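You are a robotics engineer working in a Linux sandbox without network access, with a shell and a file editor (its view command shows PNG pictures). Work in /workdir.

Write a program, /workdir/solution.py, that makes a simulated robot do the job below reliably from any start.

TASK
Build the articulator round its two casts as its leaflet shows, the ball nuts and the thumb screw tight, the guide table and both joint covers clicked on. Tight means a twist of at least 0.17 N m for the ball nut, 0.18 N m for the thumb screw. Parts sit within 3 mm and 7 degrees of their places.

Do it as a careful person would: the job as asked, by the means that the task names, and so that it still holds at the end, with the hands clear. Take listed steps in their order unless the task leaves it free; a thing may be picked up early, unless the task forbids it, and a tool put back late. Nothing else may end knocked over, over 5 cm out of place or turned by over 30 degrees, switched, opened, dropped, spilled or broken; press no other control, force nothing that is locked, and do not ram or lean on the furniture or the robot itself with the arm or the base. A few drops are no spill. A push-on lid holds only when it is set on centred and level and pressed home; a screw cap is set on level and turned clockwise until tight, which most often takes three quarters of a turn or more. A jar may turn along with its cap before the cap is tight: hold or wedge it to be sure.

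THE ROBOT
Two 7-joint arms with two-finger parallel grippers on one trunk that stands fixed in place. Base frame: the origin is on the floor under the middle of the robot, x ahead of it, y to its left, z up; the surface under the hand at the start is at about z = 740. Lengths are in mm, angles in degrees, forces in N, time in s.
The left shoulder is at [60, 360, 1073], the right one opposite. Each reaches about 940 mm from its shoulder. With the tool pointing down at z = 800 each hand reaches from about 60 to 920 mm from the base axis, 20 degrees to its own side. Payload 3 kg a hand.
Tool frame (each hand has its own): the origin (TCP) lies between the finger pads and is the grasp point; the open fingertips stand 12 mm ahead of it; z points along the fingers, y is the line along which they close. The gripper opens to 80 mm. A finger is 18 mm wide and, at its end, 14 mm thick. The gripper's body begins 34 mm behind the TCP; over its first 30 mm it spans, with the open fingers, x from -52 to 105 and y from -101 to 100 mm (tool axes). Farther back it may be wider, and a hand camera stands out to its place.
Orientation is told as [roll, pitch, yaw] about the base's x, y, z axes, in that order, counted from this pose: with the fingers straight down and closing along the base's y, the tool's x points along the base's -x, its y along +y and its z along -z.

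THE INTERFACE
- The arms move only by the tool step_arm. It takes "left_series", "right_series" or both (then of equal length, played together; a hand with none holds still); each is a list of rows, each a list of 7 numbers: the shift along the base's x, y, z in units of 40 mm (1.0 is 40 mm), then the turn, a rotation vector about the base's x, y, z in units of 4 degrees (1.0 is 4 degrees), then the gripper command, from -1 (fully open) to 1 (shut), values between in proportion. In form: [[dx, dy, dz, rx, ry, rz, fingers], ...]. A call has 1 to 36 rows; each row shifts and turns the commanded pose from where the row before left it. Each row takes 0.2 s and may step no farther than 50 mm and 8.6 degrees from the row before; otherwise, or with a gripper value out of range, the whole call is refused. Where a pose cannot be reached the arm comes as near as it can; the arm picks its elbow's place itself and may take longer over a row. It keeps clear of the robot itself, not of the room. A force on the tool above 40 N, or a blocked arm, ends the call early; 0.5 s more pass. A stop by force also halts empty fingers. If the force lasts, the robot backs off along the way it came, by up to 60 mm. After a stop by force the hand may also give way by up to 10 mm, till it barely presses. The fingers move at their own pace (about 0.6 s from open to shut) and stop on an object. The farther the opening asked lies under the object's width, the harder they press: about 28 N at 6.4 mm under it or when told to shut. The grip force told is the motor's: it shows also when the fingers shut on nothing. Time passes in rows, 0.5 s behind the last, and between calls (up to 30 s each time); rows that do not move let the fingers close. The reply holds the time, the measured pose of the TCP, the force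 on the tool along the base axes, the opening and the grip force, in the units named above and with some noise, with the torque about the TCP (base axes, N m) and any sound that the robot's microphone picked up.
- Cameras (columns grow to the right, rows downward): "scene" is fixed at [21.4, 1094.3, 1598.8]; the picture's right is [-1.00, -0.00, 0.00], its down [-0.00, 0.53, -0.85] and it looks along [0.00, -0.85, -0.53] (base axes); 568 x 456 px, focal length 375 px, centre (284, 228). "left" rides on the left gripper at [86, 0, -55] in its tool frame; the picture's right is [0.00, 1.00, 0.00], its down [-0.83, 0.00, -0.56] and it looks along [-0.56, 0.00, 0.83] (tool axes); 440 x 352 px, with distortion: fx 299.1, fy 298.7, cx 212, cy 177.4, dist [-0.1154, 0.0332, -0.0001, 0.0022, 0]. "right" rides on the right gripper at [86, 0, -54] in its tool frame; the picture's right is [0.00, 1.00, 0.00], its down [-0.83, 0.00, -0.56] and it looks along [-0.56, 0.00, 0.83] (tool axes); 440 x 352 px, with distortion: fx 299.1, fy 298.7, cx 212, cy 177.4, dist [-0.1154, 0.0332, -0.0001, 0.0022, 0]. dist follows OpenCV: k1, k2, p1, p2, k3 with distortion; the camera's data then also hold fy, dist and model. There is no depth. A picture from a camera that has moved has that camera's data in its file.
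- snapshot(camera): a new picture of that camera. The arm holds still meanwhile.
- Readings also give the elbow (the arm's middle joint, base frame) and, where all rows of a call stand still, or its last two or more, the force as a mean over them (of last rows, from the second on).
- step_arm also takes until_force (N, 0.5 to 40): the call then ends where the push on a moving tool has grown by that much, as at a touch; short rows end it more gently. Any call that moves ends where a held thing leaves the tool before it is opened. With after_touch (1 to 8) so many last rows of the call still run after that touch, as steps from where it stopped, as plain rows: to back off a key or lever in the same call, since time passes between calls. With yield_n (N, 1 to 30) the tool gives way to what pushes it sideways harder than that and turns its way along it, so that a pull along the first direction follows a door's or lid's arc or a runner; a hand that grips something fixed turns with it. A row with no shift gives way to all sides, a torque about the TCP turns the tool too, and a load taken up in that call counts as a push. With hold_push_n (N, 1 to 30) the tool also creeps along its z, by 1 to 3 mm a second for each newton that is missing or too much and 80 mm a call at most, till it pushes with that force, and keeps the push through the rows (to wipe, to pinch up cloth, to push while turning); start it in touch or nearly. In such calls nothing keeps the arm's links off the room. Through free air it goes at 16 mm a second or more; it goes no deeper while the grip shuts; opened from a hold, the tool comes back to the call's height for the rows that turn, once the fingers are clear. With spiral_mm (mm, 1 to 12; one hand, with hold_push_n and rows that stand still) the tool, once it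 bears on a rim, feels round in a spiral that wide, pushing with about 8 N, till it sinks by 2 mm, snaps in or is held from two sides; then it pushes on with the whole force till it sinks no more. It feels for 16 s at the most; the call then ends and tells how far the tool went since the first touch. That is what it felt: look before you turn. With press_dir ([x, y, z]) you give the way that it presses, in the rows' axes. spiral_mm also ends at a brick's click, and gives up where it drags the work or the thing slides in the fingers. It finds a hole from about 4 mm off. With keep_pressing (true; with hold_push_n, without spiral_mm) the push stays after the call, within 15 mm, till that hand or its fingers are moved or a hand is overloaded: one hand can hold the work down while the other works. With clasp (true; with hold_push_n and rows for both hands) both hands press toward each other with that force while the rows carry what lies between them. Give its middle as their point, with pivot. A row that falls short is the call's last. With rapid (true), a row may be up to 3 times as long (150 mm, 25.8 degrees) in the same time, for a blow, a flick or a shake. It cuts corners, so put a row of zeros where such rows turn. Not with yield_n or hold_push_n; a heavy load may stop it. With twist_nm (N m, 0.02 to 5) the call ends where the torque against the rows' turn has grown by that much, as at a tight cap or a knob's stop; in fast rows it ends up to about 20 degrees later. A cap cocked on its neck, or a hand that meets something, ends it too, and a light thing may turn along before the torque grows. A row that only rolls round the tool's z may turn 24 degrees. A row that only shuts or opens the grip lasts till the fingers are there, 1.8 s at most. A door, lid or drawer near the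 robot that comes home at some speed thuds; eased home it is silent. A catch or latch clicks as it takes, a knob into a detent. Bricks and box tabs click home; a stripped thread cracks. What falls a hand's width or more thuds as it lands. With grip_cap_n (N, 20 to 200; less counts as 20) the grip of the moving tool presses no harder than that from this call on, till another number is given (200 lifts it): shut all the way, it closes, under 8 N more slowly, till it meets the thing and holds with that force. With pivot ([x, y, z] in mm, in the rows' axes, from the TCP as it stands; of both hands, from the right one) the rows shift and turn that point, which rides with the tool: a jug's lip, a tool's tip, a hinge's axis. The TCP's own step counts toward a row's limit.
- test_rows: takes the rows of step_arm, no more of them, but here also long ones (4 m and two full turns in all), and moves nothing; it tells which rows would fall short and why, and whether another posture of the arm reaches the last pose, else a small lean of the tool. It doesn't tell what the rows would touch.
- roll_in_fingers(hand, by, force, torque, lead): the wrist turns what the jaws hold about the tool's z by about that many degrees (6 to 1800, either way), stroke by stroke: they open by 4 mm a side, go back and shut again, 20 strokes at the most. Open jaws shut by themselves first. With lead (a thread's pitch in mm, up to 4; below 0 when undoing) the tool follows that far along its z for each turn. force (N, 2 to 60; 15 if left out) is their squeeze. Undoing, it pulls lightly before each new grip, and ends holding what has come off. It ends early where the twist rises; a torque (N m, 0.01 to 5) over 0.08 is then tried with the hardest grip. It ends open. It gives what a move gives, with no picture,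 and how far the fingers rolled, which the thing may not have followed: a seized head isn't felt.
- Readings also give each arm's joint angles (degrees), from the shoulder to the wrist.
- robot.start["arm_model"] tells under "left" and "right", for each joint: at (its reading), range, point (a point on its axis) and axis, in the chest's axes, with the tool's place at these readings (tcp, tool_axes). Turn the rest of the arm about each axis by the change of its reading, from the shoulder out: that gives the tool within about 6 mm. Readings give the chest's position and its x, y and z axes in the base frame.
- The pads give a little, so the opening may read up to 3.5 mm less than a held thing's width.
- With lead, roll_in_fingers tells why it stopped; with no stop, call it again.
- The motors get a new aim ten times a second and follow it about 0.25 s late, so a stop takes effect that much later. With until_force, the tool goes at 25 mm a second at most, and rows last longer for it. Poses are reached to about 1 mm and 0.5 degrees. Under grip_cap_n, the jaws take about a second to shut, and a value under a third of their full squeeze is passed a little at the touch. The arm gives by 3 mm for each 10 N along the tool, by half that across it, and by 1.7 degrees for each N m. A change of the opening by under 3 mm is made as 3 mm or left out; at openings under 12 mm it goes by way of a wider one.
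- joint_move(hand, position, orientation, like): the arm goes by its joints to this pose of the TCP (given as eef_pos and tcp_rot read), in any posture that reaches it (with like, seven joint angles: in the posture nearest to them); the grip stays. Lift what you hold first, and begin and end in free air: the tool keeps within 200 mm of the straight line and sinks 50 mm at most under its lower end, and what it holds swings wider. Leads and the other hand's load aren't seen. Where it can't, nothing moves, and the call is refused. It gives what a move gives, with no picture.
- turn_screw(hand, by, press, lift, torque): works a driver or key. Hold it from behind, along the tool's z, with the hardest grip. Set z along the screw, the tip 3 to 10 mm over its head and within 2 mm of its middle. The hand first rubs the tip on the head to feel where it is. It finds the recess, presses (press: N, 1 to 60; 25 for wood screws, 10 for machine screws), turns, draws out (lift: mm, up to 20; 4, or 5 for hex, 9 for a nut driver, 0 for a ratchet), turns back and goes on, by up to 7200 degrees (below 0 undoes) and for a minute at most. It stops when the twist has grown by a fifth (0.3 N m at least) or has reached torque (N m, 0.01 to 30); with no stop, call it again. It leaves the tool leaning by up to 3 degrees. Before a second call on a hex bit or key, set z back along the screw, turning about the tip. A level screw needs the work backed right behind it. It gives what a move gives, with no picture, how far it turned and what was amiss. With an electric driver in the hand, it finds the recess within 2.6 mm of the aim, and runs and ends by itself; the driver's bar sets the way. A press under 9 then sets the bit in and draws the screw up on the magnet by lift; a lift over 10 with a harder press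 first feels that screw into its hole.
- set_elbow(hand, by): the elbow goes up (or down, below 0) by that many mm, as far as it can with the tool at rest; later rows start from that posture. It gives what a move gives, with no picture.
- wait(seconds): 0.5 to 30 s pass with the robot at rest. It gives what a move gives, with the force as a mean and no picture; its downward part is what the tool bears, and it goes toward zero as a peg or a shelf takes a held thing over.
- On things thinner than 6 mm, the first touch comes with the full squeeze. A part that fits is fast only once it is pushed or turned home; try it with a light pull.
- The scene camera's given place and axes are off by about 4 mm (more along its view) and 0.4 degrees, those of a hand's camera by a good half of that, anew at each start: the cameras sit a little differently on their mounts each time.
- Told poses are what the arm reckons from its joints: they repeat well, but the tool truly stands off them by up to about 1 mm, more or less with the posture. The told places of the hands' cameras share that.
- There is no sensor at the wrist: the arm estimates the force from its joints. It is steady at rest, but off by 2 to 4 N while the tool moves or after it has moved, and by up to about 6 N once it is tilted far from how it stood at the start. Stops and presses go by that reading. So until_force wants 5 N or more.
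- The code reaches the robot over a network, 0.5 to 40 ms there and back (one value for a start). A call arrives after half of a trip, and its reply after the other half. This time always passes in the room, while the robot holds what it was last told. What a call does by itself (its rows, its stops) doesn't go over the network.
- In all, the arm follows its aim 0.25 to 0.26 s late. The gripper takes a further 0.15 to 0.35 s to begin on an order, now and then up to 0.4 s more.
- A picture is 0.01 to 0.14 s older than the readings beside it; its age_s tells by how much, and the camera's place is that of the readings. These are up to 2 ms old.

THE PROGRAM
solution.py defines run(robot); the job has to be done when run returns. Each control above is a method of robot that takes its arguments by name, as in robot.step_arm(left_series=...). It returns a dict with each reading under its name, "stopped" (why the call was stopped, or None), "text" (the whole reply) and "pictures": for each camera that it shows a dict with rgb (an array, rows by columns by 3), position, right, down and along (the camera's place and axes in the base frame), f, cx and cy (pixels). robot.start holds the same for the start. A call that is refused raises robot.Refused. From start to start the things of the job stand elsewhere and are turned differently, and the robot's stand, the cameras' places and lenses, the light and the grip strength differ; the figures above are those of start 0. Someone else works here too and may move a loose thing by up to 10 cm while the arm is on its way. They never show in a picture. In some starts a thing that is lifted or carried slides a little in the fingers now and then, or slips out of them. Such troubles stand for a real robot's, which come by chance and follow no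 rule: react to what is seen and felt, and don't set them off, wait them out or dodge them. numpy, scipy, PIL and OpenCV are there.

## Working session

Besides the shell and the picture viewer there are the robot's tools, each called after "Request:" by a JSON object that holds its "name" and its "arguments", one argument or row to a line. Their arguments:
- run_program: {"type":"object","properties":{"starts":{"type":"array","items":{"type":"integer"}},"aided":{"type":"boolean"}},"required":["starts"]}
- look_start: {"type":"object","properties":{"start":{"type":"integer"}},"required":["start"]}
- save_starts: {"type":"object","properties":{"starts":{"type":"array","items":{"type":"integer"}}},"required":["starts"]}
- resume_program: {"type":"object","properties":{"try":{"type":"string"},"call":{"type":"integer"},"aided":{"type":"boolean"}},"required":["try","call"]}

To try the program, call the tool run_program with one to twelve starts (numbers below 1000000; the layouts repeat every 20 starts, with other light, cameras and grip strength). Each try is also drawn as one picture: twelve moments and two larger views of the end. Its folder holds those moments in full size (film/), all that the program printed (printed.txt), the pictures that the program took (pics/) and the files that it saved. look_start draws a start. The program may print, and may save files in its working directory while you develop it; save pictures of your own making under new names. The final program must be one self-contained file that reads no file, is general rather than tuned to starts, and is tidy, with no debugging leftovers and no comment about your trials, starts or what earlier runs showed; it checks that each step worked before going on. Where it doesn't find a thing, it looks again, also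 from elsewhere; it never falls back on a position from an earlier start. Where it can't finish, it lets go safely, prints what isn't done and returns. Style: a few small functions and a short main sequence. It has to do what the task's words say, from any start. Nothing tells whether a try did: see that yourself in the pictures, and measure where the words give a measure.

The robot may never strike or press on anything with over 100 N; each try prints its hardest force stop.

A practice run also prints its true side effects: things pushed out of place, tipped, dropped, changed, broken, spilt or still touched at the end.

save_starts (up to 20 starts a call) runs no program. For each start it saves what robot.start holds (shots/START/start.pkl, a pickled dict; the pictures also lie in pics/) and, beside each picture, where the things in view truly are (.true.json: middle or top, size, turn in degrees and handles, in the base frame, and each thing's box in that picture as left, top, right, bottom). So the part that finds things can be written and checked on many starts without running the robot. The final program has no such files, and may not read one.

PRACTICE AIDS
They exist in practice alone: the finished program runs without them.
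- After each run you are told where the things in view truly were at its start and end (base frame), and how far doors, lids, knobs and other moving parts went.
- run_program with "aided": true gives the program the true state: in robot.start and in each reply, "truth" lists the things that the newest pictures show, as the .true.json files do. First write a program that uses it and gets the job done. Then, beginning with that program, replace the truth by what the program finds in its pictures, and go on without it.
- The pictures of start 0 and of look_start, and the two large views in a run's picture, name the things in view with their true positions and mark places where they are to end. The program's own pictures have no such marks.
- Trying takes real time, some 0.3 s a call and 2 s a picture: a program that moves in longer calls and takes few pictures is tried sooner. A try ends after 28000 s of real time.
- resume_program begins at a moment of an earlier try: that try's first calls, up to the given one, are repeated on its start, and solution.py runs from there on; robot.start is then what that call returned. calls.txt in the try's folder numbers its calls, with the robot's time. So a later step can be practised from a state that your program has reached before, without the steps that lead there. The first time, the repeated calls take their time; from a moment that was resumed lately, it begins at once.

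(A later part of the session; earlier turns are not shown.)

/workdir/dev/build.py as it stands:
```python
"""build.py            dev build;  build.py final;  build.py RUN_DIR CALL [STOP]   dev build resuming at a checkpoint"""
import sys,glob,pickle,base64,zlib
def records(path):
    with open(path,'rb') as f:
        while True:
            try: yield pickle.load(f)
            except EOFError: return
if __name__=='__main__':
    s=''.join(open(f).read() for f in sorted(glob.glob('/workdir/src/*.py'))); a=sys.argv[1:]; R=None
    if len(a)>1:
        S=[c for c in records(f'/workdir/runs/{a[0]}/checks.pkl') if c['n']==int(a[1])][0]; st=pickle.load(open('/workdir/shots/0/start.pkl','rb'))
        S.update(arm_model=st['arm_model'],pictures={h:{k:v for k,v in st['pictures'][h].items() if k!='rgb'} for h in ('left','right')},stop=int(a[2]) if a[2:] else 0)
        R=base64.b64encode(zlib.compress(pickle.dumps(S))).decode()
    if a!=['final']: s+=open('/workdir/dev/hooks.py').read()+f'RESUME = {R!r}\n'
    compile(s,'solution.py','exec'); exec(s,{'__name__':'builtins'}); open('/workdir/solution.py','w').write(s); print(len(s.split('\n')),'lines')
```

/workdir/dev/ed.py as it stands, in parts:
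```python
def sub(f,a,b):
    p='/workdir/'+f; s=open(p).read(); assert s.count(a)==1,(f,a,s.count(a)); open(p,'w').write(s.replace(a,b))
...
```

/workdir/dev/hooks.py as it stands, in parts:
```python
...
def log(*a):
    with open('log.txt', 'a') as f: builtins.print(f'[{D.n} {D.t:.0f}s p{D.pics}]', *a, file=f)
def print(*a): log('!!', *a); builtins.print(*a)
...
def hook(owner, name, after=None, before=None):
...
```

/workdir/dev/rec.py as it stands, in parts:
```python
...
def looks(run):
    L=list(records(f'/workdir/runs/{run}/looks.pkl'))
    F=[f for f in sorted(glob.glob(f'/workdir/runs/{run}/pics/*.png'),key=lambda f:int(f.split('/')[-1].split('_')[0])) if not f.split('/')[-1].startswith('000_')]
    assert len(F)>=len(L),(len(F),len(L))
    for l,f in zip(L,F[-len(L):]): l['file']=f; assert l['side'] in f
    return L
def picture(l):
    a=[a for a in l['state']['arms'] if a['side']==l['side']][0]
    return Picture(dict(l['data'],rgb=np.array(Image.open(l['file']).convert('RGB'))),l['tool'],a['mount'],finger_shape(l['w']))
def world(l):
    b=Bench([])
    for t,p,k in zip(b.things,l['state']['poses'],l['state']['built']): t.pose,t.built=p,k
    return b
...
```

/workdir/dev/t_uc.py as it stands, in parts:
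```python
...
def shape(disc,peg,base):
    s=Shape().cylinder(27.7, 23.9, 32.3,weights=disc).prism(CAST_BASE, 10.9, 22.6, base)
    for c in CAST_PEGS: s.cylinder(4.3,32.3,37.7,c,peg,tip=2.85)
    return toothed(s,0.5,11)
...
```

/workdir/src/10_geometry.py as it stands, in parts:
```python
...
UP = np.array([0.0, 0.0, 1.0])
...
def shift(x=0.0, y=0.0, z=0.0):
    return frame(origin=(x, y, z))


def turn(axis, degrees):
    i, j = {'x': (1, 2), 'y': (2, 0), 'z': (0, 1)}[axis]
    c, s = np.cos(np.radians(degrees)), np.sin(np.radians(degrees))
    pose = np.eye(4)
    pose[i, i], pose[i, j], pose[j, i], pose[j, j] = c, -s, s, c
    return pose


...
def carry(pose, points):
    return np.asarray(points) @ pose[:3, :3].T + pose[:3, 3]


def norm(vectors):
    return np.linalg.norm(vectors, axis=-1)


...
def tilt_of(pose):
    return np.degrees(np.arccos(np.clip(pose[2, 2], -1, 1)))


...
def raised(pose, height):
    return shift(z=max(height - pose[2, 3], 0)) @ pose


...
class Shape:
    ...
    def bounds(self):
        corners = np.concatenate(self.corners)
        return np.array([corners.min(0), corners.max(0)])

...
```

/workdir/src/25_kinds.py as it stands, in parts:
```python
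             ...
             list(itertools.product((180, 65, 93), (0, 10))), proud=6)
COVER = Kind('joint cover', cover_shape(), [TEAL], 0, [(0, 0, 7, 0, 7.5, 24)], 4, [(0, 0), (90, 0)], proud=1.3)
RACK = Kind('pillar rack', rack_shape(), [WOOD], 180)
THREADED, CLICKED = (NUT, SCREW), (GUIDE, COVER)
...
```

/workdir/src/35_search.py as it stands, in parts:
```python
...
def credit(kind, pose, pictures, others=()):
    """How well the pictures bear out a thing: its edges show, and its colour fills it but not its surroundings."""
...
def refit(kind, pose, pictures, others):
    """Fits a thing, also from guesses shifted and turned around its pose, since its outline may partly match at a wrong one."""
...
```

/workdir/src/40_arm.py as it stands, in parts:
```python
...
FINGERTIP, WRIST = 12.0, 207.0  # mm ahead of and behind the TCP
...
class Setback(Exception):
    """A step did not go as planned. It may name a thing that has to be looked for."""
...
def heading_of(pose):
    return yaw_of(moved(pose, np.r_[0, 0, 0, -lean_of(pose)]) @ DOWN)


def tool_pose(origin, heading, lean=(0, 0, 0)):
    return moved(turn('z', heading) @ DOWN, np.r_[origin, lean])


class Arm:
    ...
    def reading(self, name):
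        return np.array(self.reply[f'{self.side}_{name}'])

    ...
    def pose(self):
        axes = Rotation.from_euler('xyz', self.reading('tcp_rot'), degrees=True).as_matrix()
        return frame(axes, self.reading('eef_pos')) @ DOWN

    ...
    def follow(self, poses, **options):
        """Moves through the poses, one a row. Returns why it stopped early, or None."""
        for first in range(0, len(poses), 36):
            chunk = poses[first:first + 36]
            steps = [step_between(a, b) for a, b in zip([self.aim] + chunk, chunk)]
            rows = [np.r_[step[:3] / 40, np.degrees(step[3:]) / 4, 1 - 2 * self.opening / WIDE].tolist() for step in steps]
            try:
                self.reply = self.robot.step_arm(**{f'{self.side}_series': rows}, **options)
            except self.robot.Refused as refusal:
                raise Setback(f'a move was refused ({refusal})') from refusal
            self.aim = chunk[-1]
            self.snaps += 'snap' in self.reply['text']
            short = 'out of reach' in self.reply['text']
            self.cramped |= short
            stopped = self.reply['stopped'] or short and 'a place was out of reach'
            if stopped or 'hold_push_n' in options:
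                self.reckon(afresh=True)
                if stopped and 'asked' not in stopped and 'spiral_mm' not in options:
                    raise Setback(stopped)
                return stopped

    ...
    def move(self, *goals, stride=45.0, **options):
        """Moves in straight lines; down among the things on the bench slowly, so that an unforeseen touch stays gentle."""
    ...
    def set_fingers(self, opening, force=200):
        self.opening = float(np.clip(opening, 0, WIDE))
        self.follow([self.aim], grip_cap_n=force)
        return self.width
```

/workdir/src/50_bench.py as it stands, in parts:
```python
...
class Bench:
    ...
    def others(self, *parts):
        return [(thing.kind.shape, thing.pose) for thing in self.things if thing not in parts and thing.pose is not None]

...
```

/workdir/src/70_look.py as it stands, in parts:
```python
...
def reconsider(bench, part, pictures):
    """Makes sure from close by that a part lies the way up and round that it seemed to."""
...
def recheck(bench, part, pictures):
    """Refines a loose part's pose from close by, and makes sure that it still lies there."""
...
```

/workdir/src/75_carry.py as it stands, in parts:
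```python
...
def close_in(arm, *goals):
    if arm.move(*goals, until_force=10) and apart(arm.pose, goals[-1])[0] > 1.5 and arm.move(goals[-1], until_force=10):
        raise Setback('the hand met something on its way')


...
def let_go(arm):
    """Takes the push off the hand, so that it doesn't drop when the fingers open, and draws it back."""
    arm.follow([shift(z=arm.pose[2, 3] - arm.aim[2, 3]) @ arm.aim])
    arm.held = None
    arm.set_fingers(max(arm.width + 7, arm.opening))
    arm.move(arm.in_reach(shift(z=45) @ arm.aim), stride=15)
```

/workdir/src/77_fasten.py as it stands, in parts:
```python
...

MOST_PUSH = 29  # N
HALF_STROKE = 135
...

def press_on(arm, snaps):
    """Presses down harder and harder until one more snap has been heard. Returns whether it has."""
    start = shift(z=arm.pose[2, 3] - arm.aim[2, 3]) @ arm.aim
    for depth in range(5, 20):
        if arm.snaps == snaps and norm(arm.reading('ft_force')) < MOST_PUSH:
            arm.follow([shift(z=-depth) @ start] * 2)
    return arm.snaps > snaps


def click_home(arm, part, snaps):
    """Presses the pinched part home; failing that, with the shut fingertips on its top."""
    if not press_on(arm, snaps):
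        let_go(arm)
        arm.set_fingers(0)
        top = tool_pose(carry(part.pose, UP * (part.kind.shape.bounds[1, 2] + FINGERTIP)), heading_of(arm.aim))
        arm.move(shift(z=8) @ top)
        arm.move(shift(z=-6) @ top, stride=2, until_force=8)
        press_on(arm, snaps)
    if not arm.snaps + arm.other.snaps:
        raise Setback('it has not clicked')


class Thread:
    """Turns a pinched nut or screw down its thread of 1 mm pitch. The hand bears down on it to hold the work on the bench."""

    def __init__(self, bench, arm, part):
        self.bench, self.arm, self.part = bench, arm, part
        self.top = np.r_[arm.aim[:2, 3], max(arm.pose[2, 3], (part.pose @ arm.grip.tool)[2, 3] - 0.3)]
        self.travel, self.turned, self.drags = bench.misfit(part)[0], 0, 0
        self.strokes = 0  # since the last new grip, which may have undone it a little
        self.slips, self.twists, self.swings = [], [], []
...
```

```bash
cd /workdir && sed -n 12,42p runs/039_start205/log.txt | cut -c1-260; sed -n 66,80p runs/039_start205/calls.txt | cut -c1-260; echo ...; sed -n 106,119p runs/039_start205/calls.txt | cut -c1-260; cat dev/hooks.py
```

```text
[59 127s p26]   frame right 0.61 [696.  -75.2 740. ] yaw -89.0 tilt 0.0 TRUE d[-1.6  0.4 -0. ] yaw -0 tilt 0
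[59 127s p26]   verify c0.69 [0.4 0.  0. ] yaw 0.2 tilt 0.0 TRUE d[-1.   0.2 -0. ] yaw -0 tilt 0
[59 127s p26] ==== guide table real 145
[59 127s p26]   pick right lean -10 at [-1.4  0.4 22.4] room 10.4 50
[61 132s p27]   recheck1 c0.78 [ 831.8 -103.7  740. ] yaw 9.2 tilt 0.0 TRUE d[-0.8  0.7 -0.3] yaw 0 tilt 0
[63 136s p28]   recheck2 c0.57 [ 831.9 -103.7  740. ] yaw 9.2 tilt 0.0 TRUE d[-0.9  0.7 -0.3] yaw 0 tilt 0
[65 138s p29]   picked w 28.5 27.4 off [ 0.  -0.   0.7] yaw 0.0 tilt 0.0
[67 144s p30]   regard 0.52 was 0.51 d [-0.  -0.  -0.1] [-0.  0.  0.]  w 28.5 TRUE d[-0.8  0.2  0.3] yaw 0 tilt 0
[67 144s p30]   confirm 0.57
[69 148s p30]   down [ 0.1  0.4 -0. ] F [ 2.  -1.5  0.2]
[79 157s p30]    # stopped in row 2 (right hand): the force on the tool passed its limit at 40 N (the readings are from after the stop)
[79 157s p30] !! Guide table: stopped in row 2 (right hand): the force on the tool passed its limit at 40 N (the readings are from after the stop); the commanded pose is now the measured one.
[79 157s p30] free_hands
[82 161s p30] relocate
[95 195s p36]   find guide table 0.48 [621.5 -75.8 746.3] yaw -86.8 tilt 1.0
[99 222s p38]   frame left 0.60 [693.3 -75.9 740. ] yaw -89.4 tilt 0.0 TRUE d[ 2.1  0.9 -0. ] yaw 0 tilt 0
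[99 222s p38]   pick left lean 0 at [ 0.   0.  22.5] room 10.3 50
[101 230s p39]   recheck1 c0.64 [621.9 -76.1 746.3] yaw -86.8 tilt 1.0 TRUE d[2.2 0.2 3.4] yaw 0 tilt 0
[103 234s p40]   recheck2 c0.28 [621.8 -76.3 746.3] yaw -86.8 tilt 1.0 TRUE d[2.3 0.4 3.4] yaw 0 tilt 0
[106 238s p41]   picked w 28.5 27.1 off [1.1 0.  0.3] yaw 0.0 tilt 0.0
[115 246s p41]    # heard: snap
[115 246s p41]   pressed True F [-5.2  5.4 23.1]
[116 247s p41]    # heard: pop
[117 248s p41]    # heard: snap
[122 257s p43]   frame left 0.57 [693.2 -75.2 740. ] yaw -89.0 tilt 0.0 TRUE d[ 1.2  1.3 -0. ] yaw -0 tilt 0
[122 257s p43]   verify c0.60 [-0.6  0.1 -0. ] yaw 6.2 tilt 0.0 TRUE d[1.8 0.5 0.7] yaw 0 tilt 0
[122 257s p43] ==== joint cover real 269
[122 257s p43] put_aside
[122 257s p43]   pick left lean 180 at [ 0.  -0.  -0.5] room 10.0 44
[124 264s p44]   recheck1 c0.45 [401.1  84.6 752.9] yaw 27.3 tilt 180.0 TRUE d[-0.1 -0.6  0.5] yaw 0 tilt 0
[126 268s p45]   recheck2 c0.22 [401.1  84.6 752.9] yaw 8.5 tilt 180.0 TRUE d[-0.1 -0.6  0.5] yaw 0 tilt 0
66 144.1 s step_arm
67 144.1 s snapshot
68 145.7 s step_arm
69 148.2 s step_arm
70 149.1 s step_arm
71 150.0 s step_arm
72 150.9 s step_arm
73 151.8 s step_arm
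74 152.7 s step_arm
75 153.6 s step_arm
76 154.6 s step_arm
77 155.5 s step_arm
78 156.4 s step_arm
79 157.3 s step_arm
80 158.1 s step_arm
...
106 237.6 s snapshot
107 238.6 s step_arm
108 239.5 s step_arm
109 240.4 s step_arm
110 241.4 s step_arm
111 242.3 s step_arm
112 243.2 s step_arm
113 244.1 s step_arm
114 245.0 s step_arm
115 245.9 s step_arm
116 246.6 s step_arm
117 248.1 s step_arm
118 249.8 s step_arm
119 253.7 s step_arm


# ================================================================ DEV HOOKS (logging only)
import pickle, time, builtins, base64, zlib, traceback
np.set_printoptions(suppress=True, linewidth=250, precision=1)
TRUE = {'lower frame':'lower articulator frame','upper frame':'upper articulator frame','crossbar':'articulator crossbar','blue plate':'lower mounting plate','red plate':'upper mounting plate','lower cast':'mounted lower cast','upper cast':'mounted upper cast','wax bite':'wax bite record','guide table':'incisal guide table','pillar':'articulator pillar'}
class D: n = 0; t = 0; truth = []; pics = 0; last = {}; bench = None; tag = []; t0 = time.time(); known = {}
def log(*a):
    with open('log.txt', 'a') as f: builtins.print(f'[{D.n} {D.t:.0f}s p{D.pics}]', *a, file=f)
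def print(*a): log('!!', *a); builtins.print(*a)
def dump(name, x):
    with open(name, 'ab') as f: pickle.dump(x, f)
def fmt(P): return f'{P[:3,3]} yaw {yaw_of(P):.1f} tilt {tilt_of(P):.1f}'
def true_of(kind, pose):
    m = carry(pose, kind.shape.middle)
    t = min([t for t in D.truth if t['name'] == TRUE.get(kind.name, kind.name)], key=lambda t: norm(m - t['centre']), default=None)
    return '' if not t else f"TRUE d{t['centre']-m} yaw {wrap(t['yaw']-yaw_of(pose),kind.period) if kind.period else 0:.0f} tilt {t['tilt']}"
class Spy:
    def __init__(s, r): s.r, s.start, s.Refused = r, r.start, r.Refused
    def __getattr__(s, name):
        def f(**k):
            r = getattr(s.r, name)(**k); D.n += 1; D.t = r.get('time', D.t)
            if name == 'snapshot': D.truth = r.get('truth') or []
            else:
                extra = [l.split(';')[0] for l in r['text'].split('\n') if not l.startswith(('time', 'left_', 'right_', 'chest', 'right joints', 'left joints', 'stops so far')) and 'as much as was asked' not in l]
                if extra: log('   #', *extra)
            return r
        return f
def hook(owner, name, after=None, before=None):
    old = owner[name] if isinstance(owner, dict) else getattr(owner, name)
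    def new(*a, **k):
        if before: before(*a, **k)
        D.tag.append(name)
        try: r = old(*a, **k)
        except Setback: 
            if name in ('recheck', 'verify', 'inspect', 'regard', 'confirm_frame'): after(None, *a, **k)
            raise
        finally: D.tag.pop()
        D.last[name] = r
        if after: after(r, *a, **k)
        return r
    owner.__setitem__(name, new) if isinstance(owner, dict) else setattr(owner, name, new)
def state():
    b = D.bench
    return dict(n=D.n, poses=[t.pose for t in b.things], built=[t.built for t in b.things], gauge=b.gauge and b.gauge.side,
                arms=[dict(side=a.side, aim=a.aim, mount=a.mount, opening=a.opening, held=a.held and b.things.index(a.held), grip=a.grip and vars(a.grip)) for a in b.arms])
def looked(p, arm):
    dump('looks.pkl', dict(i=D.pics, data={k: v for k, v in p.data.items() if k != 'rgb'}, side=arm.side, tool=p.tool, w=float(arm.reading('grip_width')), tag='/'.join(D.tag[-2:]), part=D.last.get('part'), truth=D.truth, state=state())); D.pics += 1
def begun(bench, step, part, *a):
    D.bench = bench; D.last['part'] = bench.things.index(part)
    dump('checks.pkl', dict(state(), scenery=bench.scenery.astype(np.float32), back=bench.back)); log('====', step and part.kind.name, f'real {time.time()-D.t0:.0f}')
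G = globals()
hook(Arm, 'look', looked); hook(G, 'persist', None, begun)
for _n in ('credit', 'best_fit', 'support'): hook(G, _n)
for _n in ('relocate', 'put_aside', 'hand_over', 'free_hands'): hook(G, _n, None, lambda *a, n=_n: log(n))
hook(G, 'survey'); hook(Overview, 'find', lambda r, o, kind, *a: log('  find', kind.name, f'{r[0]:.2f}', r[0] and fmt(r[1])) if len(o.pictures) < 18 or r[0] < 0.3 or D.n > 50 else None)
hook(G, 'pick', lambda r, b, pl, arm, grip: log('  picked w', arm.reading('grip_width'), arm.reading('gripper_force'), 'off', fmt(inv(grip.tool) @ arm.grip.tool)),
     lambda b, pl, arm, grip: log('  pick', arm.side, 'lean', grip.lean, 'at', grip.tool[:3, 3], 'room %.1f %d' % pl.room(pl.part.pose, grip)))
hook(G, 'recheck', lambda r, b, part, P: log(f'  recheck{len(P)} c{D.last["credit"]:.2f}', fmt(part.pose), true_of(part.kind, part.pose)))
def regarded(r, arm, p):
    m, seen = D.last['best_fit']; d = step_between(np.eye(4), inv(p.tool) @ seen @ D.g.tool)
    log(f'  regard {m:.2f} was {support(arm.held.kind.shape, p.tool @ inv(D.g.tool), [p]):.2f} d', d[:3], np.degrees(d[3:]), 'ADOPTED' * (D.g is not arm.grip), 'w', arm.reading('grip_width'), true_of(arm.held.kind, p.tool @ inv(D.g.tool)))
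hook(G, 'regard', regarded, lambda arm, p: setattr(D, 'g', arm.grip))
hook(G, 'set_down', lambda r, b, pl, arm: log('  down', arm.pose[:3, 3] - (pl.part.pose @ arm.grip.tool)[:3, 3], 'F', arm.reading('ft_force')))
hook(G, 'inspect', lambda r, b, arm, *a: log(f'  frame {arm.side} {D.last["best_fit"][0]:.2f}', fmt(b.base.pose), true_of(LOWER_FRAME, b.base.pose)))
def verified(r, b, part):
    log(f'  verify c{D.last["credit"]:.2f}', fmt(inv(b.base.pose @ part.seat) @ part.pose), true_of(part.kind, b.base.pose @ part.seat))
    if D.truth and part.kind in (UPPER_FRAME, SCREW): log('  stack yaws', stack_yaws())
hook(G, 'verify', verified)
hook(G, 'confirm_frame', lambda *a: log(f'  confirm {D.last["best_fit"][0]:.2f}'))
hook(Arm, 'move', lambda r, arm, *a, **k: dump('joints.pkl', (D.n, arm.side, arm.pose, arm.reading('joint angles'), arm.reading('elbow'), arm.heading(arm.pose) - arm.middle(arm.pose))))
hook(Arm, 'unwind', lambda r, arm: log('  unwound', arm.reading('joint angles')))
hook(G, 'press_on', lambda r, arm, s: log('  pressed', r, 'F', arm.reading('ft_force')))
def stack_yaws():
    T = {t['name']: t['yaw'] for t in D.truth}; f = T.get(TRUE['lower frame'], yaw_of(D.bench.base.pose))
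    return [f] + [round(wrap(T[TRUE[k.name]] - f, 180)) if TRUE[k.name] in T else None for k in (LOWER_PLATE, LOWER_CAST, WAX, UPPER_CAST, UPPER_PLATE)]
def advanced(r, t, *a, **k):
    y = stack_yaws()
    log(f'    t {t.turned:.0f} {t.twists[-1]:.2f}' + 'B' * bool(r) + 'slip' * bool(t.slips[-1]), f'sw {t.swings[-1]:.1f} z{t.arm.pose[2,3]-t.place[2]:.1f} F{t.arm.reading("ft_force")[2]:.0f} est {yaw_of(t.bench.base.pose):.1f}', y if t.part.kind is SCREW else y[0], 'TIGHT' * bool(t.tight))
hook(Thread, 'advance', advanced); hook(Thread, 'regrip', lambda r, t: log('    t R'))
_run = run
def run(robot):
    spy = Spy(robot)
    if RESUME:
        S = pickle.loads(zlib.decompress(base64.b64decode(RESUME))); D.n = S['n']
        robot.start.update(arm_model=S['arm_model'], pictures=S['pictures'])
        def restore(r, b, arms):
            b.scenery, b.back = S['scenery'].astype(float), S['back']; by = {a.side: a for a in arms}; b.arms = [by[a['side']] for a in S['arms']]; b.gauge = by.get(S['gauge'])
            for t, p, k in zip(b.things, S['poses'], S['built']): t.pose, t.built = p, k
            for a, s in zip(b.arms, S['arms']): a.aim, a.mount, a.opening = s['aim'], s['mount'], s['opening']
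            b.parts = b.parts[:S['stop']] if S['stop'] else b.parts
        hook(Bench, '__init__', restore)
        if any(S['built'][2:]): G['boxed_in'] = lambda *a: False
    try: _run(spy)
    except Exception: print(traceback.format_exc()[-700:])
    log('end', f'real {time.time()-D.t0:.0f}')
```

```bash
cd /workdir && cat runs/03[0-9]_*/log.txt | grep -o "heard: .*" | sort | uniq -c; cat dev/ed.py
python3 - <<'EOF'
exec(open('/workdir/dev/ed.py').read())
p='/workdir/src/77_fasten.py'
s=open(p).read()
a=s.index('def press_on('); b=s.index('class Thread:')
s=s[:a]+'''def click_home(arm, part, snaps):
    """Presses on the part's top with the shut fingertips, harder and harder, until one more snap has been heard."""
    let_go(arm)
    arm.set_fingers(0)
    top = tool_pose(carry(part.pose, UP * (part.kind.shape.bounds[1, 2] + FINGERTIP)), heading_of(arm.aim))
    close_in(arm, shift(z=6) @ top)
    arm.move(shift(z=-6) @ top, stride=2, until_force=8)
    touch = raised(arm.aim, arm.pose[2, 3])
    for depth in range(5, 20):
        if arm.snaps <= snaps and norm(arm.reading('ft_force')) < MOST_PUSH:
            arm.follow([shift(z=-depth) @ touch] * 2)
    if arm.snaps + arm.other.snaps < 1:
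        raise Setback('it has not clicked')


'''+s[b:]
s=s.replace("MOST_PUSH = 29  # N","MOST_PUSH = 32  # N")
open(p,'w').write(s)
p='/workdir/src/40_arm.py'
s=open(p).read()
s=s.replace("self.snaps += 'snap' in self.reply['text']","self.snaps += ('snap' in self.reply['text']) - ('pop' in self.reply['text'])")
open(p,'w').write(s)
p='/workdir/dev/hooks.py'
s=open(p).read()
s=s.replace("hook(G, 'press_on', lambda r, arm, s: log('  pressed', r, 'F', arm.reading('ft_force')))","hook(G, 'click_home', lambda r, arm, part, s: log('  pressed', arm.snaps - s, 'F', arm.reading('ft_force'), 'tip z', round(arm.pose[2, 3] - 12 - part.pose[2, 3] - part.kind.shape.bounds[1, 2], 1)))")
open(p,'w').write(s)
EOF
grep -n "def raised" -A4 src/*.py
```

```text
      1 heard: pop
    106 heard: snap
      1 heard: thud
      1 heard: thud hardest press of base, trunk or arm so far: 43 N
      1 heard: thud hardest press of base, trunk or arm so far: 43 N stopped in row 16 (left hand): the held thing left the tool
      1 heard: thud stopped in row 22 (right hand): the held thing left the tool
      1 heard: thud stopped in row 5 (right hand): the held thing left the tool
      1 heard: thud stopped in row 9 (right hand): the held thing left the tool
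def sub(f,a,b):
    p='/workdir/'+f; s=open(p).read(); assert s.count(a)==1,(f,a,s.count(a)); open(p,'w').write(s.replace(a,b))
def between(f,a,b,new):
    p='/workdir/'+f; s=open(p).read(); i=s.index(a); j=s.index(b,i) if b else len(s); open(p,'w').write(s[:i]+new+s[j:])
def add(f,new): open('/workdir/'+f,'a').write(new)
src/10_geometry.py:89:def raised(pose, height):
src/10_geometry.py-90-    return shift(z=max(height - pose[2, 3], 0)) @ pose
src/10_geometry.py-91-
src/10_geometry.py-92-
src/10_geometry.py-93-def at_height(outline, z):
```

```bash
cd /workdir && cat dev/show.py; grep -n "def cover_shape" -A8 src/20_parts.py; grep -n "def guide_shape" -A10 src/20_parts.py; cat src/35_search.py
```

```text
exec(open('/workdir/dev/rec.py').read())
L=looks(sys.argv[1]); ims=[]
for i in map(int,sys.argv[2:]):
    im=bgr(picture(L[i])); cv2.putText(im,f"{i} {L[i]['tag']}",(4,16),0,0.5,(0,255,255),1); ims.append(im)
cv2.imwrite('v/a.png',np.vstack([np.hstack((ims+[0*ims[0]]*2)[k:k+3]) for k in range(0,len(ims),3)]))
102:def cover_shape():
103-    return Shape().cylinder(12, 0, 12.9)
104-
105-
106-def rack_shape():
107-    shape = Shape(2).prism(rounded_bar(66, -24, 24, 2), 0, 25.5)
108-    for x in (-50, 0, 50):
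109-        shape.cylinder(3, 25.5, 46, (x, 0), (0, 0, 0))
110-    return shape
81:def guide_shape():
82-    return Shape().cylinder(14.9, 9.5, 18.6).cylinder(3.7, 0, 9.5, weights=(0.5, 0.5, 0.5))
83-
84-
85-def pillar_shape():
86-    return Shape().cylinder(8.5, 0, 65.7).ring(4.1, 65.7, weight=0.5)
87-
88-
89-def nut_shape():
90-    return Shape().cylinder(12.4, 0, 10.6).ball(5.5, 17.9)
91-


# ---------------------------------------------------------------- searching

CELL = 2.0
DOUBTFUL, CREDIBLE, CERTAIN = 0.15, 0.22, 0.45


def likeness(rgb, colours):
    """From 0 to 1: how well pixels match one of the colours, in light or shade."""
    value = rgb.mean(-1).clip(0.02)
    hue = rgb / value[..., None]
    best = 0
    for colour in np.float32(colours):
        tint = colour / colour.mean()
        slack = 0.04 + 0.02 / colour.mean() + 0.2 * norm(tint - 1)
        shade = np.log(value / colour.mean()) / (0.3 + 0.05 / colour.mean() + 0.5 * norm(tint - 1))
        best = np.maximum(best, 1 / (1 + (((hue - tint) ** 2).sum(-1) / slack ** 2 + shade ** 2) ** 2))
    return best


def colour_share(colours, points, pictures, others):
    shares = [likeness(sample(picture.rgb, picture.project(points[None])[0])[0], colours)[picture.shows(points, others)]
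              for picture in pictures]
    return sum(map(np.sum, shares)) / (sum(map(len, shares)) + 2)


def right_way_up(shape, pose, pictures, others):
    """From 0 to 1: how well the pictures agree that a thing is dark in the middle of its underside, and not of its top."""
    points, votes = carry(pose, np.r_[UP * shape.bounds[:, 2:], shape.core[:60]]), [True]
    for picture in pictures:
        values = sample(picture.rgb, picture.project(points[None])[0])[0].mean(1)
        facing = unit(picture.pose[:3, 3] - points[:2]) @ pose[:3, 2] * (-1, 1) > 0.6
        agrees = (values[:2] < 0.6 * np.percentile(values, 75)) == (True, False)
        votes += list(agrees[facing & picture.shows(points[:2], others)])
    return np.mean(votes)


def credit(kind, pose, pictures, others=()):
    """How well the pictures bear out a thing: its edges show, and its colour fills it but not its surroundings."""
    shape = kind.shape
    filled = colour_share(kind.colours, carry(pose, shape.core[:60]), pictures, others)
    if likeness(np.ones(3), kind.colours) < 0.1:
        around = at_height(circle(shape.radius + 2), 0) + carry(pose, shape.middle)
        filled *= (1 - colour_share(kind.colours, around, pictures, others)) ** 2
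    if kind.dark_below:
        filled *= right_way_up(shape, pose, pictures, others) ** 2
    return support(shape, pose, pictures, others) * np.sqrt(filled)


def refit(kind, pose, pictures, others):
    """Fits a thing, also from guesses shifted and turned around its pose, since its outline may partly match at a wrong one."""
    def best(guesses):
        return best_fit(kind.shape, guesses, pictures, ON_BENCH, others)
    plain_merit, plain = best([pose])
    lengthwise = [pose @ shift(x) for x in (-8, 8) if kind.shape.radius > 65]
    pose = best([plain, *lengthwise, *(shift(*offset) @ pose for offset in circle(3, count=6))])[1]
    yaws = np.arange(-2, 3) * min(480 / kind.shape.radius, 15) if kind.period or abs(pose[2, 2]) < 0.99 else [0]
    merit, pose = best([spun(pose, carry(pose, kind.shape.middle), yaw) for yaw in yaws])
    return pose if merit > 1.08 * plain_merit else plain


def settle(shape, pose, pictures, others=(), floor=BENCH):
    """Fits a thing as it is thought to lie, unless the pictures clearly show it tipped or at another height."""
    flat_merit, flat = best_fit(shape, [pose], pictures, ON_BENCH, others)
    free_merit, free = best_fit(shape, [pose, shift(z=5) @ pose], pictures, FREE, others)
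    alike = tilt_of(inv(flat) @ free) < 6 and -4 < (carry(free, shape.middle) - carry(flat, shape.middle))[2] < 2.5
    clear = len(pictures) > 1 and free_merit > 1.1 * flat_merit + 0.04 and shape.heights(free)[0] > floor - 3
    return free if clear and not alike else flat


def overlaps(shape, pose, things):
    points = carry(pose, shape.core[:100])
    return any(np.mean(other.distance(carry(inv(place), points)) < 0) > 0.3 for other, place in things)


def best_views(pictures, point, count=5):
    showing = [picture for picture in pictures if picture.shows(point[None])[0]]
    return sorted(showing, key=lambda picture: norm(picture.pose[:3, 3] - point))[:count]


def resting(shape, tilt, floor):
    pose = turn('x', tilt)
    return shift(z=BENCH + floor - shape.heights(pose)[0]) @ pose


def attitudes(kind, pose):
    """The ways in which a thing could lie where it is: turned or, if it is round, toppled."""
    if kind.period:
        return [pose @ turn('z', yaw) for yaw in range(0, kind.period, 8)]
    heart, floor = kind.shape.core.mean(0), kind.shape.heights(pose)[0] - BENCH
    guesses = [turn('z', yaw) @ resting(kind.shape, tilt, floor * (floor > 4))
               for tilt in sorted({tilt for tilt, _ in kind.rests}) for yaw in range(0, 360, 20 if tilt % 180 else 360)]
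    if kind.dark_below:
        guesses.append(pose @ shift(*heart) @ turn('x', 180) @ shift(*-heart))
    return [shift(*(carry(pose, heart) - carry(guess, heart))[:2]) @ guess for guess in guesses]


def likeliest(kind, pose, pictures, others):
    """The credit and the pose of the most credible way in which a thing lies where it is."""
    rivals = [fit(kind.shape, guess, pictures, ON_BENCH, others) for guess in attitudes(kind, pose)]
    pose = refit(kind, max(rivals, key=lambda rival: credit(kind, rival, pictures, others)), pictures, others)
    return credit(kind, pose, pictures, others), pose


def layers(lines, pose):
    """The lines of a thing, or of a tall one the few groups of them that lie at about the same height."""
    heights = carry(pose, lines[:, :3])[:, 2] - BENCH
    if heights.std() < 20:
        return [lines]
    groups = [lines[heights // 10 == band] for band in np.unique(heights // 10)]
    return sorted(groups, key=lambda group: group[:, 6].sum())[-3:]


def peaks(score, count):
    """The cells of a map's highest peaks."""
    score = score.copy()
    for _ in range(count):
        column, row = cv2.minMaxLoc(score)[3]
        cv2.circle(score, (column, row), 5, 0, -1)
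        yield row, column


class Overview:
    """Pictures merged into maps of a part of the bench, as seen from above."""

    def __init__(self, pictures, low, high):
        self.pictures, self.levels = pictures, {}
        axes = [np.arange(a, b, CELL, np.float32) for a, b in zip(low, high)]
        self.grid = np.stack(np.meshgrid(*axes, indexing='ij'), -1)
        self.masks = [picture.mask() for picture in pictures]

    def flatten(self, picture, image, height):
        """An image laid onto the level plane at a height, and where on that plane it shows anything."""
        coarse = cv2.resize(self.grid, None, fx=0.25, fy=0.25, interpolation=cv2.INTER_AREA)
        pixels, inside = picture.project(np.dstack([coarse, np.full(coarse.shape[:2], height)]))
        fine = cv2.resize(np.dstack([pixels, inside]).astype(np.float32), self.grid.shape[1::-1])
        flat = cv2.remap(image, fine[..., 0], fine[..., 1], cv2.INTER_LINEAR)
        return flat[..., :-1], flat[..., -1] * fine[..., 2] > 0.99

    def level(self, height):
        """The edges at a height, as vectors of their doubled direction, and the colours there."""
        if height not in self.levels:
            edges, colours, count = 0, 0, 0
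            for picture, mask in zip(self.pictures, self.masks):
                rgb, seen = self.flatten(picture, np.dstack([cv2.GaussianBlur(picture.rgb, (0, 0), 0.7), mask]), height)
                slopes = np.gradient(cv2.transform(rgb, OPPONENT), axis=(0, 1))
                doubled = (slopes[0] + 1j * slopes[1]) ** 2 @ np.ones(3, np.complex64)
                edges += seen * doubled / (abs(doubled) + 0.04 ** 2)
                colours += seen[..., None] * rgb
                count += seen.astype(np.float32)
            edges, colours = edges / (count + 0.3), colours / count.clip(1)[..., None]
            self.levels[height] = np.dstack([edges.real, edges.imag, colours]).astype(np.float16)
        return np.dsplit(self.levels[height].astype(np.float32), [2])

    def scores(self, kind, lines, poses):
        """Yields for each pose a map of how well some level lines of a thing and its colour match."""
        shape, weights = kind.shape, lines[:, 6]
        edges, colours = self.level(5 * round(np.average(carry(poses[0], lines[:, :3])[:, 2], weights=weights) / 5))
        maps = np.dstack([edges, likeness(colours, kind.colours)])
        half = int(shape.radius / CELL) + 3
        maps = np.pad(cv2.GaussianBlur(maps, (0, 0), 0.6), ((half, half), (half, half), (0, 0)))
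        for pose in poses:
            doubled = -(lines[:, 3:6] @ pose[:2, :3].T @ (1, 1j)) ** 2 * weights
            pattern = np.zeros((2 * half + 1, 2 * half + 1, 3), np.float32)
            for spots, values in ((lines[:, :3], np.c_[doubled.real, doubled.imag, 0 * weights]),
                                  (shape.core, (0, 0, 0.5 * weights.sum() / len(shape.core)))):
                np.add.at(pattern, tuple((carry(pose, spots)[:, :2] / CELL + half).round().astype(int).T), values)
            yield cv2.matchTemplate(maps, pattern, cv2.TM_CCORR)

    def guesses(self, kind, rest, count):
        """The poses, turned and shifted from a resting pose, at which a thing fits the maps best."""
        shape = kind.shape
        rest = shift(*-carry(rest, shape.middle)[:2]) @ rest
        lines, open_ = shape.contour(carry(inv(rest), (0, 0, BENCH + 500)))
        period = (kind.period if abs(rest[2, 2]) > 0.99 else 360) or 1
        yaws = np.arange(0, period, min(300 / shape.radius, 12))
        poses = [turn('z', yaw) @ rest for yaw in yaws]
        scores = map(sum, zip(*(self.scores(kind, layer, poses) for layer in layers(lines[open_], rest))))
        matches = [(score[cell], self.grid[cell], yaw) for yaw, score in zip(yaws, scores) for cell in peaks(score, count)]
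        found, near = [], max(shape.radius - 60, 10)
        for _, spot, yaw in sorted(matches, key=itemgetter(0), reverse=True):
            if all(norm(spot - other) > near or abs(wrap(yaw - turned, period)) >= 25 for other, turned in found[:count]):
                found.append((spot, yaw))
        return [shift(*spot) @ turn('z', yaw) @ rest for spot, yaw in found[:count]]

    def find(self, kind, known, possible, enough):
        """The credit and the pose of the most credible thing of a kind that isn't one of the known things."""
        best = 0, None
        for tilt, floor in kind.rests:
            for guess in filter(possible, self.guesses(kind, resting(kind.shape, tilt, floor), 5)):
                views = best_views(self.pictures, carry(guess, kind.shape.middle))
                pose = settle(kind.shape, guess, views, known)
                if not overlaps(kind.shape, pose, known):
                    best = max(best, (credit(kind, pose, views, known), pose), key=itemgetter(0))
            if best[0] > enough:
                return best
        if kind.period and best[0] > DOUBTFUL:
            views = best_views(self.pictures, carry(best[1], kind.shape.middle))
            best = max(best, likeliest(kind, best[1], views, known), key=itemgetter(0))
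        return best

    @cached_property
    def leaflet_foot(self):
        """For each column of the maps: the x at which the leaflets' warm white paper begins, or infinity."""
        colours = self.level(BENCH)[1]
        value = colours.mean(-1).clip(0.02)
        warmth = (colours[..., 0] - colours[..., 2]) / value
        paper = (warmth > 0.035) & (warmth < 0.2) & (value > 0.85)
        paper = ndimage.binary_opening(ndimage.binary_closing(paper, np.ones((3, 9))), np.ones((2, 40)))
        foot = ndimage.median_filter(np.where(paper, self.grid[..., 0], np.inf).min(0), 31)
        return np.where(abs(foot - min(np.median(foot), 2000)) < 45, foot, np.inf)

    def leaflets(self):
        """Points all over the leaflets' faces, which lean away from the robot, and over their sides."""
        foot, there = at_height(np.c_[self.leaflet_foot, self.grid[0, :, 1]], BENCH), np.isfinite(self.leaflet_foot)
        ends = foot[there & ~ndimage.binary_erosion(there)]
        return np.concatenate([foot[there][::3] + (0.53 * z, 0, z) for z in range(0, 270, 6)]
                              + [ends + (x, 0, z) for z in range(0, 270, 6) for x in np.arange(0.53 * z, 190, 12)])

    def clutter(self, known):
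        """Points that fill the low things on the bench other than the known ones: no picture sees the bench through them."""
        images = []
        for picture in self.pictures:
            value = picture.rgb.mean(-1)
            bare = (value > 0.42) & (np.ptp(picture.rgb, axis=-1) < 0.2 * value) | (likeness(picture.rgb, [MAT]) > 0.2)
            images.append(np.dstack([bare, picture.mask(known)]))
        points, filled = [], True
        for height in BENCH + np.array([5, 12, 19, 26, 34]):
            flats = (self.flatten(picture, np.float32(image), height) for picture, image in zip(self.pictures, images))
            sights, bare_sights = sum(np.array([seen, bare[..., 0] * seen]) for bare, seen in flats)
            filled &= (sights > 0) & (bare_sights < 0.5)
            filled = ndimage.binary_opening(filled, np.ones((3, 3)))
            points.append(at_height(self.grid[::2, ::2][filled[::2, ::2]], height))
        return np.concatenate(points)
```

```bash
cd /workdir && OMP_NUM_THREADS=1 python3 dev/show.py 039_start205 44 50 51 52 53 54
```

```text
(no output)
```

View /workdir/v/a.png

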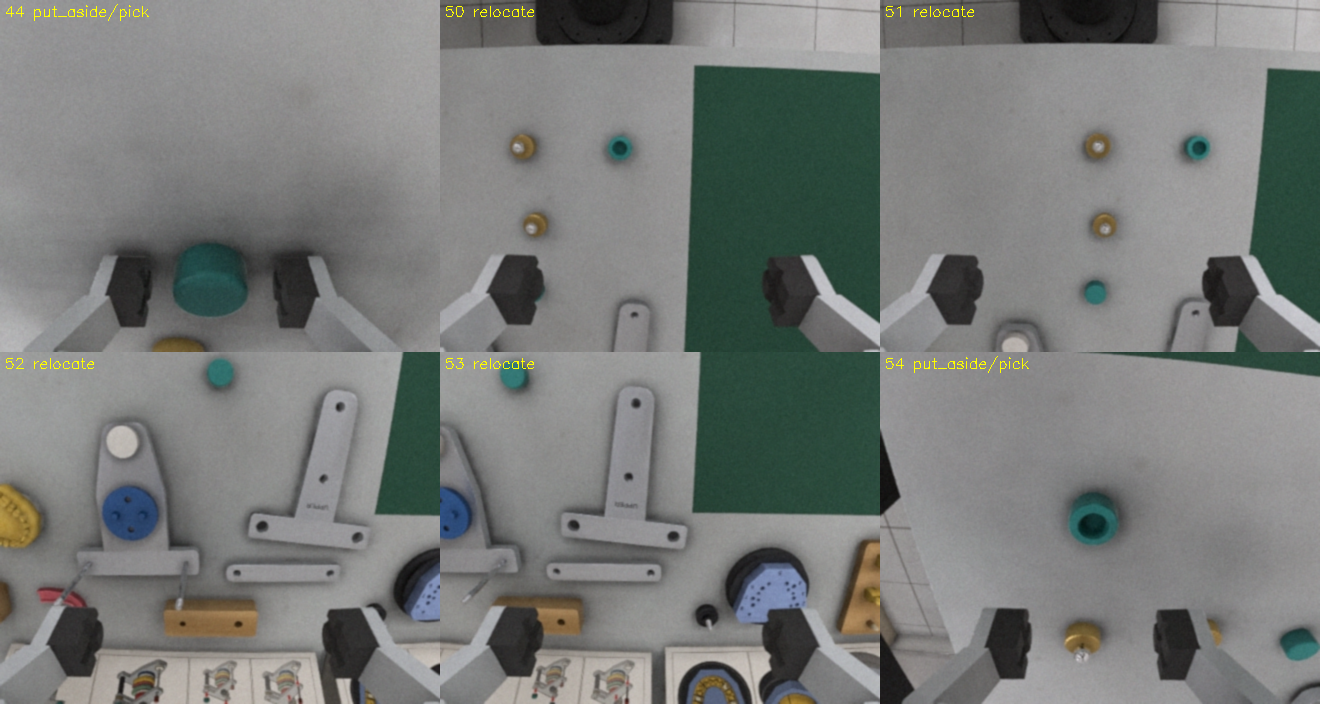

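```bash
cd /workdir && cat dev/rec.py; cat src/70_look.py; python3 - <<'EOF'
exec(open('/workdir/dev/ed.py').read())
sub('src/25_kinds.py',"[(0, 0, 7, 0, 7.5, 24)], 4, [(0, 0), (90, 0)], proud=1.3)","[(0, 0, 7, 0, 7.5, 24)], 4,\n             [(0, 0), (90, 0), (180, 0)], proud=1.3, dark_below=True)")
EOF
```

```text
"""Loads the looks of a dev run."""
exec(open('/workdir/dev/sv.py').read())
from build import records
from PIL import Image
TRUE = {'lower frame':'lower articulator frame','upper frame':'upper articulator frame','crossbar':'articulator crossbar','blue plate':'lower mounting plate','red plate':'upper mounting plate','lower cast':'mounted lower cast','upper cast':'mounted upper cast','wax bite':'wax bite record','guide table':'incisal guide table','pillar':'articulator pillar'}
def looks(run):
    L=list(records(f'/workdir/runs/{run}/looks.pkl'))
    F=[f for f in sorted(glob.glob(f'/workdir/runs/{run}/pics/*.png'),key=lambda f:int(f.split('/')[-1].split('_')[0])) if not f.split('/')[-1].startswith('000_')]
    assert len(F)>=len(L),(len(F),len(L))
    for l,f in zip(L,F[-len(L):]): l['file']=f; assert l['side'] in f
    return L
def picture(l):
    a=[a for a in l['state']['arms'] if a['side']==l['side']][0]
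    return Picture(dict(l['data'],rgb=np.array(Image.open(l['file']).convert('RGB'))),l['tool'],a['mount'],finger_shape(l['w']))
def world(l):
    b=Bench([])
    for t,p,k in zip(b.things,l['state']['poses'],l['state']['built']): t.pose,t.built=p,k
    return b
def true_thing(l,kind,pose):
    m=carry(pose,kind.shape.middle)
    return min([t for t in l['truth'] if t['name']==TRUE.get(kind.name,kind.name)],key=lambda t:norm(m-t['centre']),default=None)
def true_of(l,kind,pose):
    t=true_thing(l,kind,pose); m=carry(pose,kind.shape.middle)
    return '' if not t else f"TRUE d{(t['centre']-m).round(1)} yaw {wrap(t['yaw']-yaw_of(pose),kind.period) if kind.period else 0:.1f} tilt {t['tilt']}"
def draw(p,items,scale=2):
    im=cv2.resize(bgr(p),None,fx=scale,fy=scale,interpolation=cv2.INTER_CUBIC)
    for shape,pose,col in items:
        for q in p.project(carry(pose,p.contour(shape,pose)[:,:3]))[0]: cv2.circle(im,tuple(((q+.5)*scale-.5).round().astype(int)),1,col,-1)
    return im


# ---------------------------------------------------------------- looking

SURVEY_ROWS = [(424, 970, 0, 24), (670, 980, 0, 14), (758, 975, 180, -20)]  # the tool's x, z, heading and pitch
SURVEY_COLUMNS = {'left': (290, 150, 10), 'right': (-440, -280, -130)}


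def park(bench, arm):
    if not arm.parked:
        arm.move(*route(arm, arm.rest, bench.obstacles(arm.held)))
        if arm.cramped or arm.windup > 40:
            arm.unwind()


def travel(bench, arm, goal):
    """Moves an arm over the things on the bench to a pose, once the other arm is out of its way."""
    park(bench, arm.other)
    bench.arms = [arm, arm.other]
    if arm.cramped or arm.windup > 80 and not arm.held:
        park(bench, arm)
    arm.move(*route(arm, goal, bench.obstacles(arm.held)))


def look_from(bench, arm, poses):
    pictures = []
    for pose in poses:
        travel(bench, arm, pose)
        pictures.append(arm.look())
    return pictures


def stations(arm):
    return [tool_pose((x, y, z), heading, (0, np.radians(pitch), 0))
            for row, (x, z, heading, pitch) in enumerate(SURVEY_ROWS) for y in SURVEY_COLUMNS[arm.side][::(-1) ** row]]


def survey(bench):
    """Looks over the whole bench with both hands, and from other places than the last time."""
    pictures, aside = [], shift(y=(0, -45, 45)[bench.surveys % 3])
    for arm in bench.arms:
        arm.opening = WIDE
        own = look_from(bench, arm, [aside @ pose for pose in stations(arm)])
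        arm.calibrate(own)
        pictures += own
    bench.chart(pictures)
    bench.gauge = None
    bench.surveys += 1


def around(part, pictures):
    return Overview(pictures, part.centre[:2].round() - 176, part.centre[:2].round() + 176)


def on_thread(bench, part):
    """Looks for a nut or screw along its thread. Returns whether it shows there."""
    pictures, others = inspect(bench, bench.arms[0]), bench.others(part)
    guesses = [bench.base.pose @ part.seat @ shift(z=z) for z in (0, 3, 6)]
    part.pose = best_fit(part.kind.shape, guesses, pictures, (1, 1, 3, 0.01, 0.01, 0.01), others)[1]
    return credit(part.kind, part.pose, pictures, others) > CREDIBLE


def relocate(bench, part):
    """Looks for a part around where it was last, and then all over the bench."""
    if part.attached and on_thread(bench, part):
        return
    if part.pose is not None:
        centre, pictures = part.centre[:2], []
        for arm in bench.arms:
            arm.opening = WIDE
            pictures += look_from(bench, arm, [pose for pose in stations(arm) if all(abs(pose[:2, 3] - centre) < (300, 170))])
        if pictures and bench.search(around(part, pictures), part):
            return
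    survey(bench)


def inspect(bench, arm):
    """Measures the lower frame anew. Returns the two pictures taken for that."""
    base = bench.base
    top = max(thing.kind.shape.heights(thing.pose)[1] for thing in bench.built)
    poses = [arm.in_reach(tool_pose((*base.pose[:2, 3], top + 88), heading - 20 * arm.sign)) for heading in (-50, 50)]
    pictures = look_from(bench, arm, sorted(poses, key=lambda pose: abs(arm.heading(pose) - arm.heading(arm.aim))))
    merit, pose = best_fit(base.kind.shape, [base.pose], pictures, ON_BENCH, bench.others(base))
    if merit < 0.47 and bench.search(around(base, pictures), base):
        merit, pose = best_fit(base.kind.shape, [base.pose, pose], pictures, ON_BENCH, bench.others(base))
    if merit < 0.32:
        raise Setback('the lower frame is not where it stood', base)
    bench.note(base, pose)
    bench.gauge = arm
    return pictures


def confirm_frame(bench, arm, picture):
    """Makes sure, past a held part, that the articulator still stands where it was measured."""
    others = bench.others(arm.held, *bench.built) + [(arm.held.kind.shape, picture.tool @ inv(arm.grip.tool))]
    merit, pose = best_fit(assembled(bench.built).shape, [bench.base.pose], [picture], ON_BENCH, others)
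    if merit < 0.25 or apart(pose @ arm.held.seat, bench.base.pose @ arm.held.seat)[0] > 3:
        raise Setback('the lower frame is not where it stood', bench.base)


def reconsider(bench, part, pictures):
    """Makes sure from close by that a part lies the way up and round that it seemed to."""
    kind, others = part.kind, bench.others(part)
    merit, rival = likeliest(kind, part.pose, pictures, others)
    if kind.apart(rival, part.pose)[1] > 12 and merit > max(1.2 * credit(kind, part.pose, pictures, others), 0.3):
        part.pose = rival
        raise Replan('it lies otherwise than it seemed')


def recheck(bench, part, pictures):
    """Refines a loose part's pose from close by, and makes sure that it still lies there."""
    kind, others = part.kind, bench.others(part)
    pose = settle(kind.shape, refit(kind, part.pose, pictures, others), pictures, others)
    shows = credit(kind, pose, pictures[-1:], others) > 0.15 or support(kind.shape, pose, pictures[-1:], others) > 0.25
    if not shows or kind.apart(pose, part.pose)[0] > max(kind.shape.radius / 6, 7):
        raise Setback(f'the {kind.name} is not where it lay')
    part.pose = pose if kind.period else unspun(pose, part.pose)


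def regard(arm, picture):
    """Checks how the held part sits in the fingers, and takes note if it has slid. A round one stays in the pads' grooves."""
    kind, tool = arm.held.kind, picture.tool
    expected = tool @ inv(arm.grip.tool)
    steady = best_fit(kind.shape, [expected], [picture], (0.1, 0.1, 0.1, 0.1, 0.2, 0.2), pivot=tool)[0]
    if kind.period:
        guesses = [tool @ turn('y', tip) @ shift(x, 0, z) @ inv(arm.grip.tool)
                   for tip in (0, -8, 8) for x, z in ((0, 0), (0, 3), (0, 6), (-6, 0), (6, 0))]
        merit, seen = best_fit(kind.shape, guesses, [picture], IN_HAND, pivot=tool)
    else:
        guesses = [expected @ shift(z=slide) for slide in (0, -3, -6, 3)]
        merit, seen = best_fit(kind.shape, guesses, [picture], IN_GROOVE, pivot=expected)
    if merit > 1.15 * steady + 0.04:
        arm.grip = replace(arm.grip, tool=inv(seen) @ tool)
```

```bash
cd /workdir && cat > dev/t_cov.py <<'EOF'
exec(open('/workdir/dev/rec.py').read())
import glob
def flip(P): return P@shift(z=12.9)@turn('x',180)
for run in sorted(sum([glob.glob(f'/workdir/runs/{a}') for a in sys.argv[1:]],[])):
    run=run.split('/')[-1]; L=looks(run); out=[]; prev=None
    for k,l in enumerate(L):
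        if l['part'] is None: continue
        b=world(l); part=b.things[l['part']]
        if part.kind is not COVER: continue
        first = k==0 or L[k-1]['tag']!=l['tag'] or L[k-1]['part']!=l['part']
        if l['tag'].endswith('pick') and first:
            P=[picture(l)]; 
            try:
                recheck(b,part,P); c=credit(COVER,part.pose,P,b.others(part)); f=credit(COVER,flip(part.pose),P,b.others(part)); t=tilt_of(part.pose)
                reconsider(b,part,P); r=''
            except Setback as e: r='->'+str(e)+f' {tilt_of(part.pose):.0f}'
            out.append(f'p{k} t{t:.0f} {c:.2f}/{f:.2f}{r}')
        if l['tag'].startswith('verify') and first and k+1<len(L):
            P=[picture(l),picture(L[k+1])]; pose=refit(COVER,part.pose,P,b.others(part))
            out.append(f'v {credit(COVER,pose,P,b.others(part)):.2f}')
    print(run,*out,flush=True)
EOF
OMP_NUM_THREADS=1 python3 dev/t_cov.py '039_*' '038_*' '036_*'
```

```text
036_start129 p194 t0 0.46/0.23 v 0.52 p202 t0 0.48/0.24 v 0.50
036_start131 p173 t0 0.53/0.27 v 0.54 p179 t0 0.51/0.26 v 0.42
036_start134 p222 t0 0.44/0.23 v 0.48 p230 t0 0.48/0.25 v 0.48
036_start137 p18 t0 0.50/0.25 p218 t0 0.52/0.26 v 0.50 p224 t0 0.38/0.19 v 0.47
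036_start139 p182 t0 0.49/0.25 v 0.43 p188 t0 0.50/0.25 v 0.46
036_start141 p174 t0 0.50/0.26 v 0.57 p180 t0 0.47/0.24 v 0.61
036_start146 p168 t0 0.48/0.24 v 0.54 p174 t0 0.51/0.26 v 0.47
036_start148 p195 t0 0.48/0.24 v 0.44 p201 t0 0.47/0.24 v 0.36
036_start150 p187 t0 0.44/0.22 v 0.48 p195 t0 0.48/0.24 v 0.37
036_start152 p196 t0 0.44/0.22 v 0.50 p202 t0 0.51/0.26 v 0.52
036_start155 p180 t0 0.43/0.22 p192 t0 0.54/0.27 v 0.41 p200 t0 0.32/0.16 p216 t0 0.49/0.25 v 0.48
036_start156 p251 t0 0.50/0.26 v 0.47 p259 t0 0.51/0.26 v 0.48
038_start201 p219 t0 0.46/0.24 v 0.55 p225 t0 0.45/0.23 v 0.59
038_start205 p232 t0 0.51/0.26 v 0.48 p238 t0 0.47/0.24 v 0.46
038_start207 p215 t0 0.52/0.26 v 0.38 p221 t0 0.47/0.23 v 0.34
038_start213 p185 t2 0.48/0.24 v 0.56 p191 t0 0.50/0.25 v 0.42
038_start218 p206 t0 0.50/0.25 v 0.58 p212 t0 0.41/0.21 v 0.59
038_start219 p191 t0 0.50/0.25 v 0.42 p197 t0 0.48/0.24 v 0.47
038_start227 p173 t0 0.52/0.27 v 0.52 p179 t0 0.48/0.24 v 0.46
038_start243 p18 t0 0.51/0.26
039_start205 p43 t180 0.22/0.44->it lies otherwise than it seemed 0 p54 t0 0.20/0.42->it lies otherwise than it seemed 180
039_start243 p32 t180 0.25/0.48->it lies otherwise than it seemed 0 p43 t7 0.20/0.09 p49 t0 0.20/0.40->it lies otherwise than it seemed 180
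```

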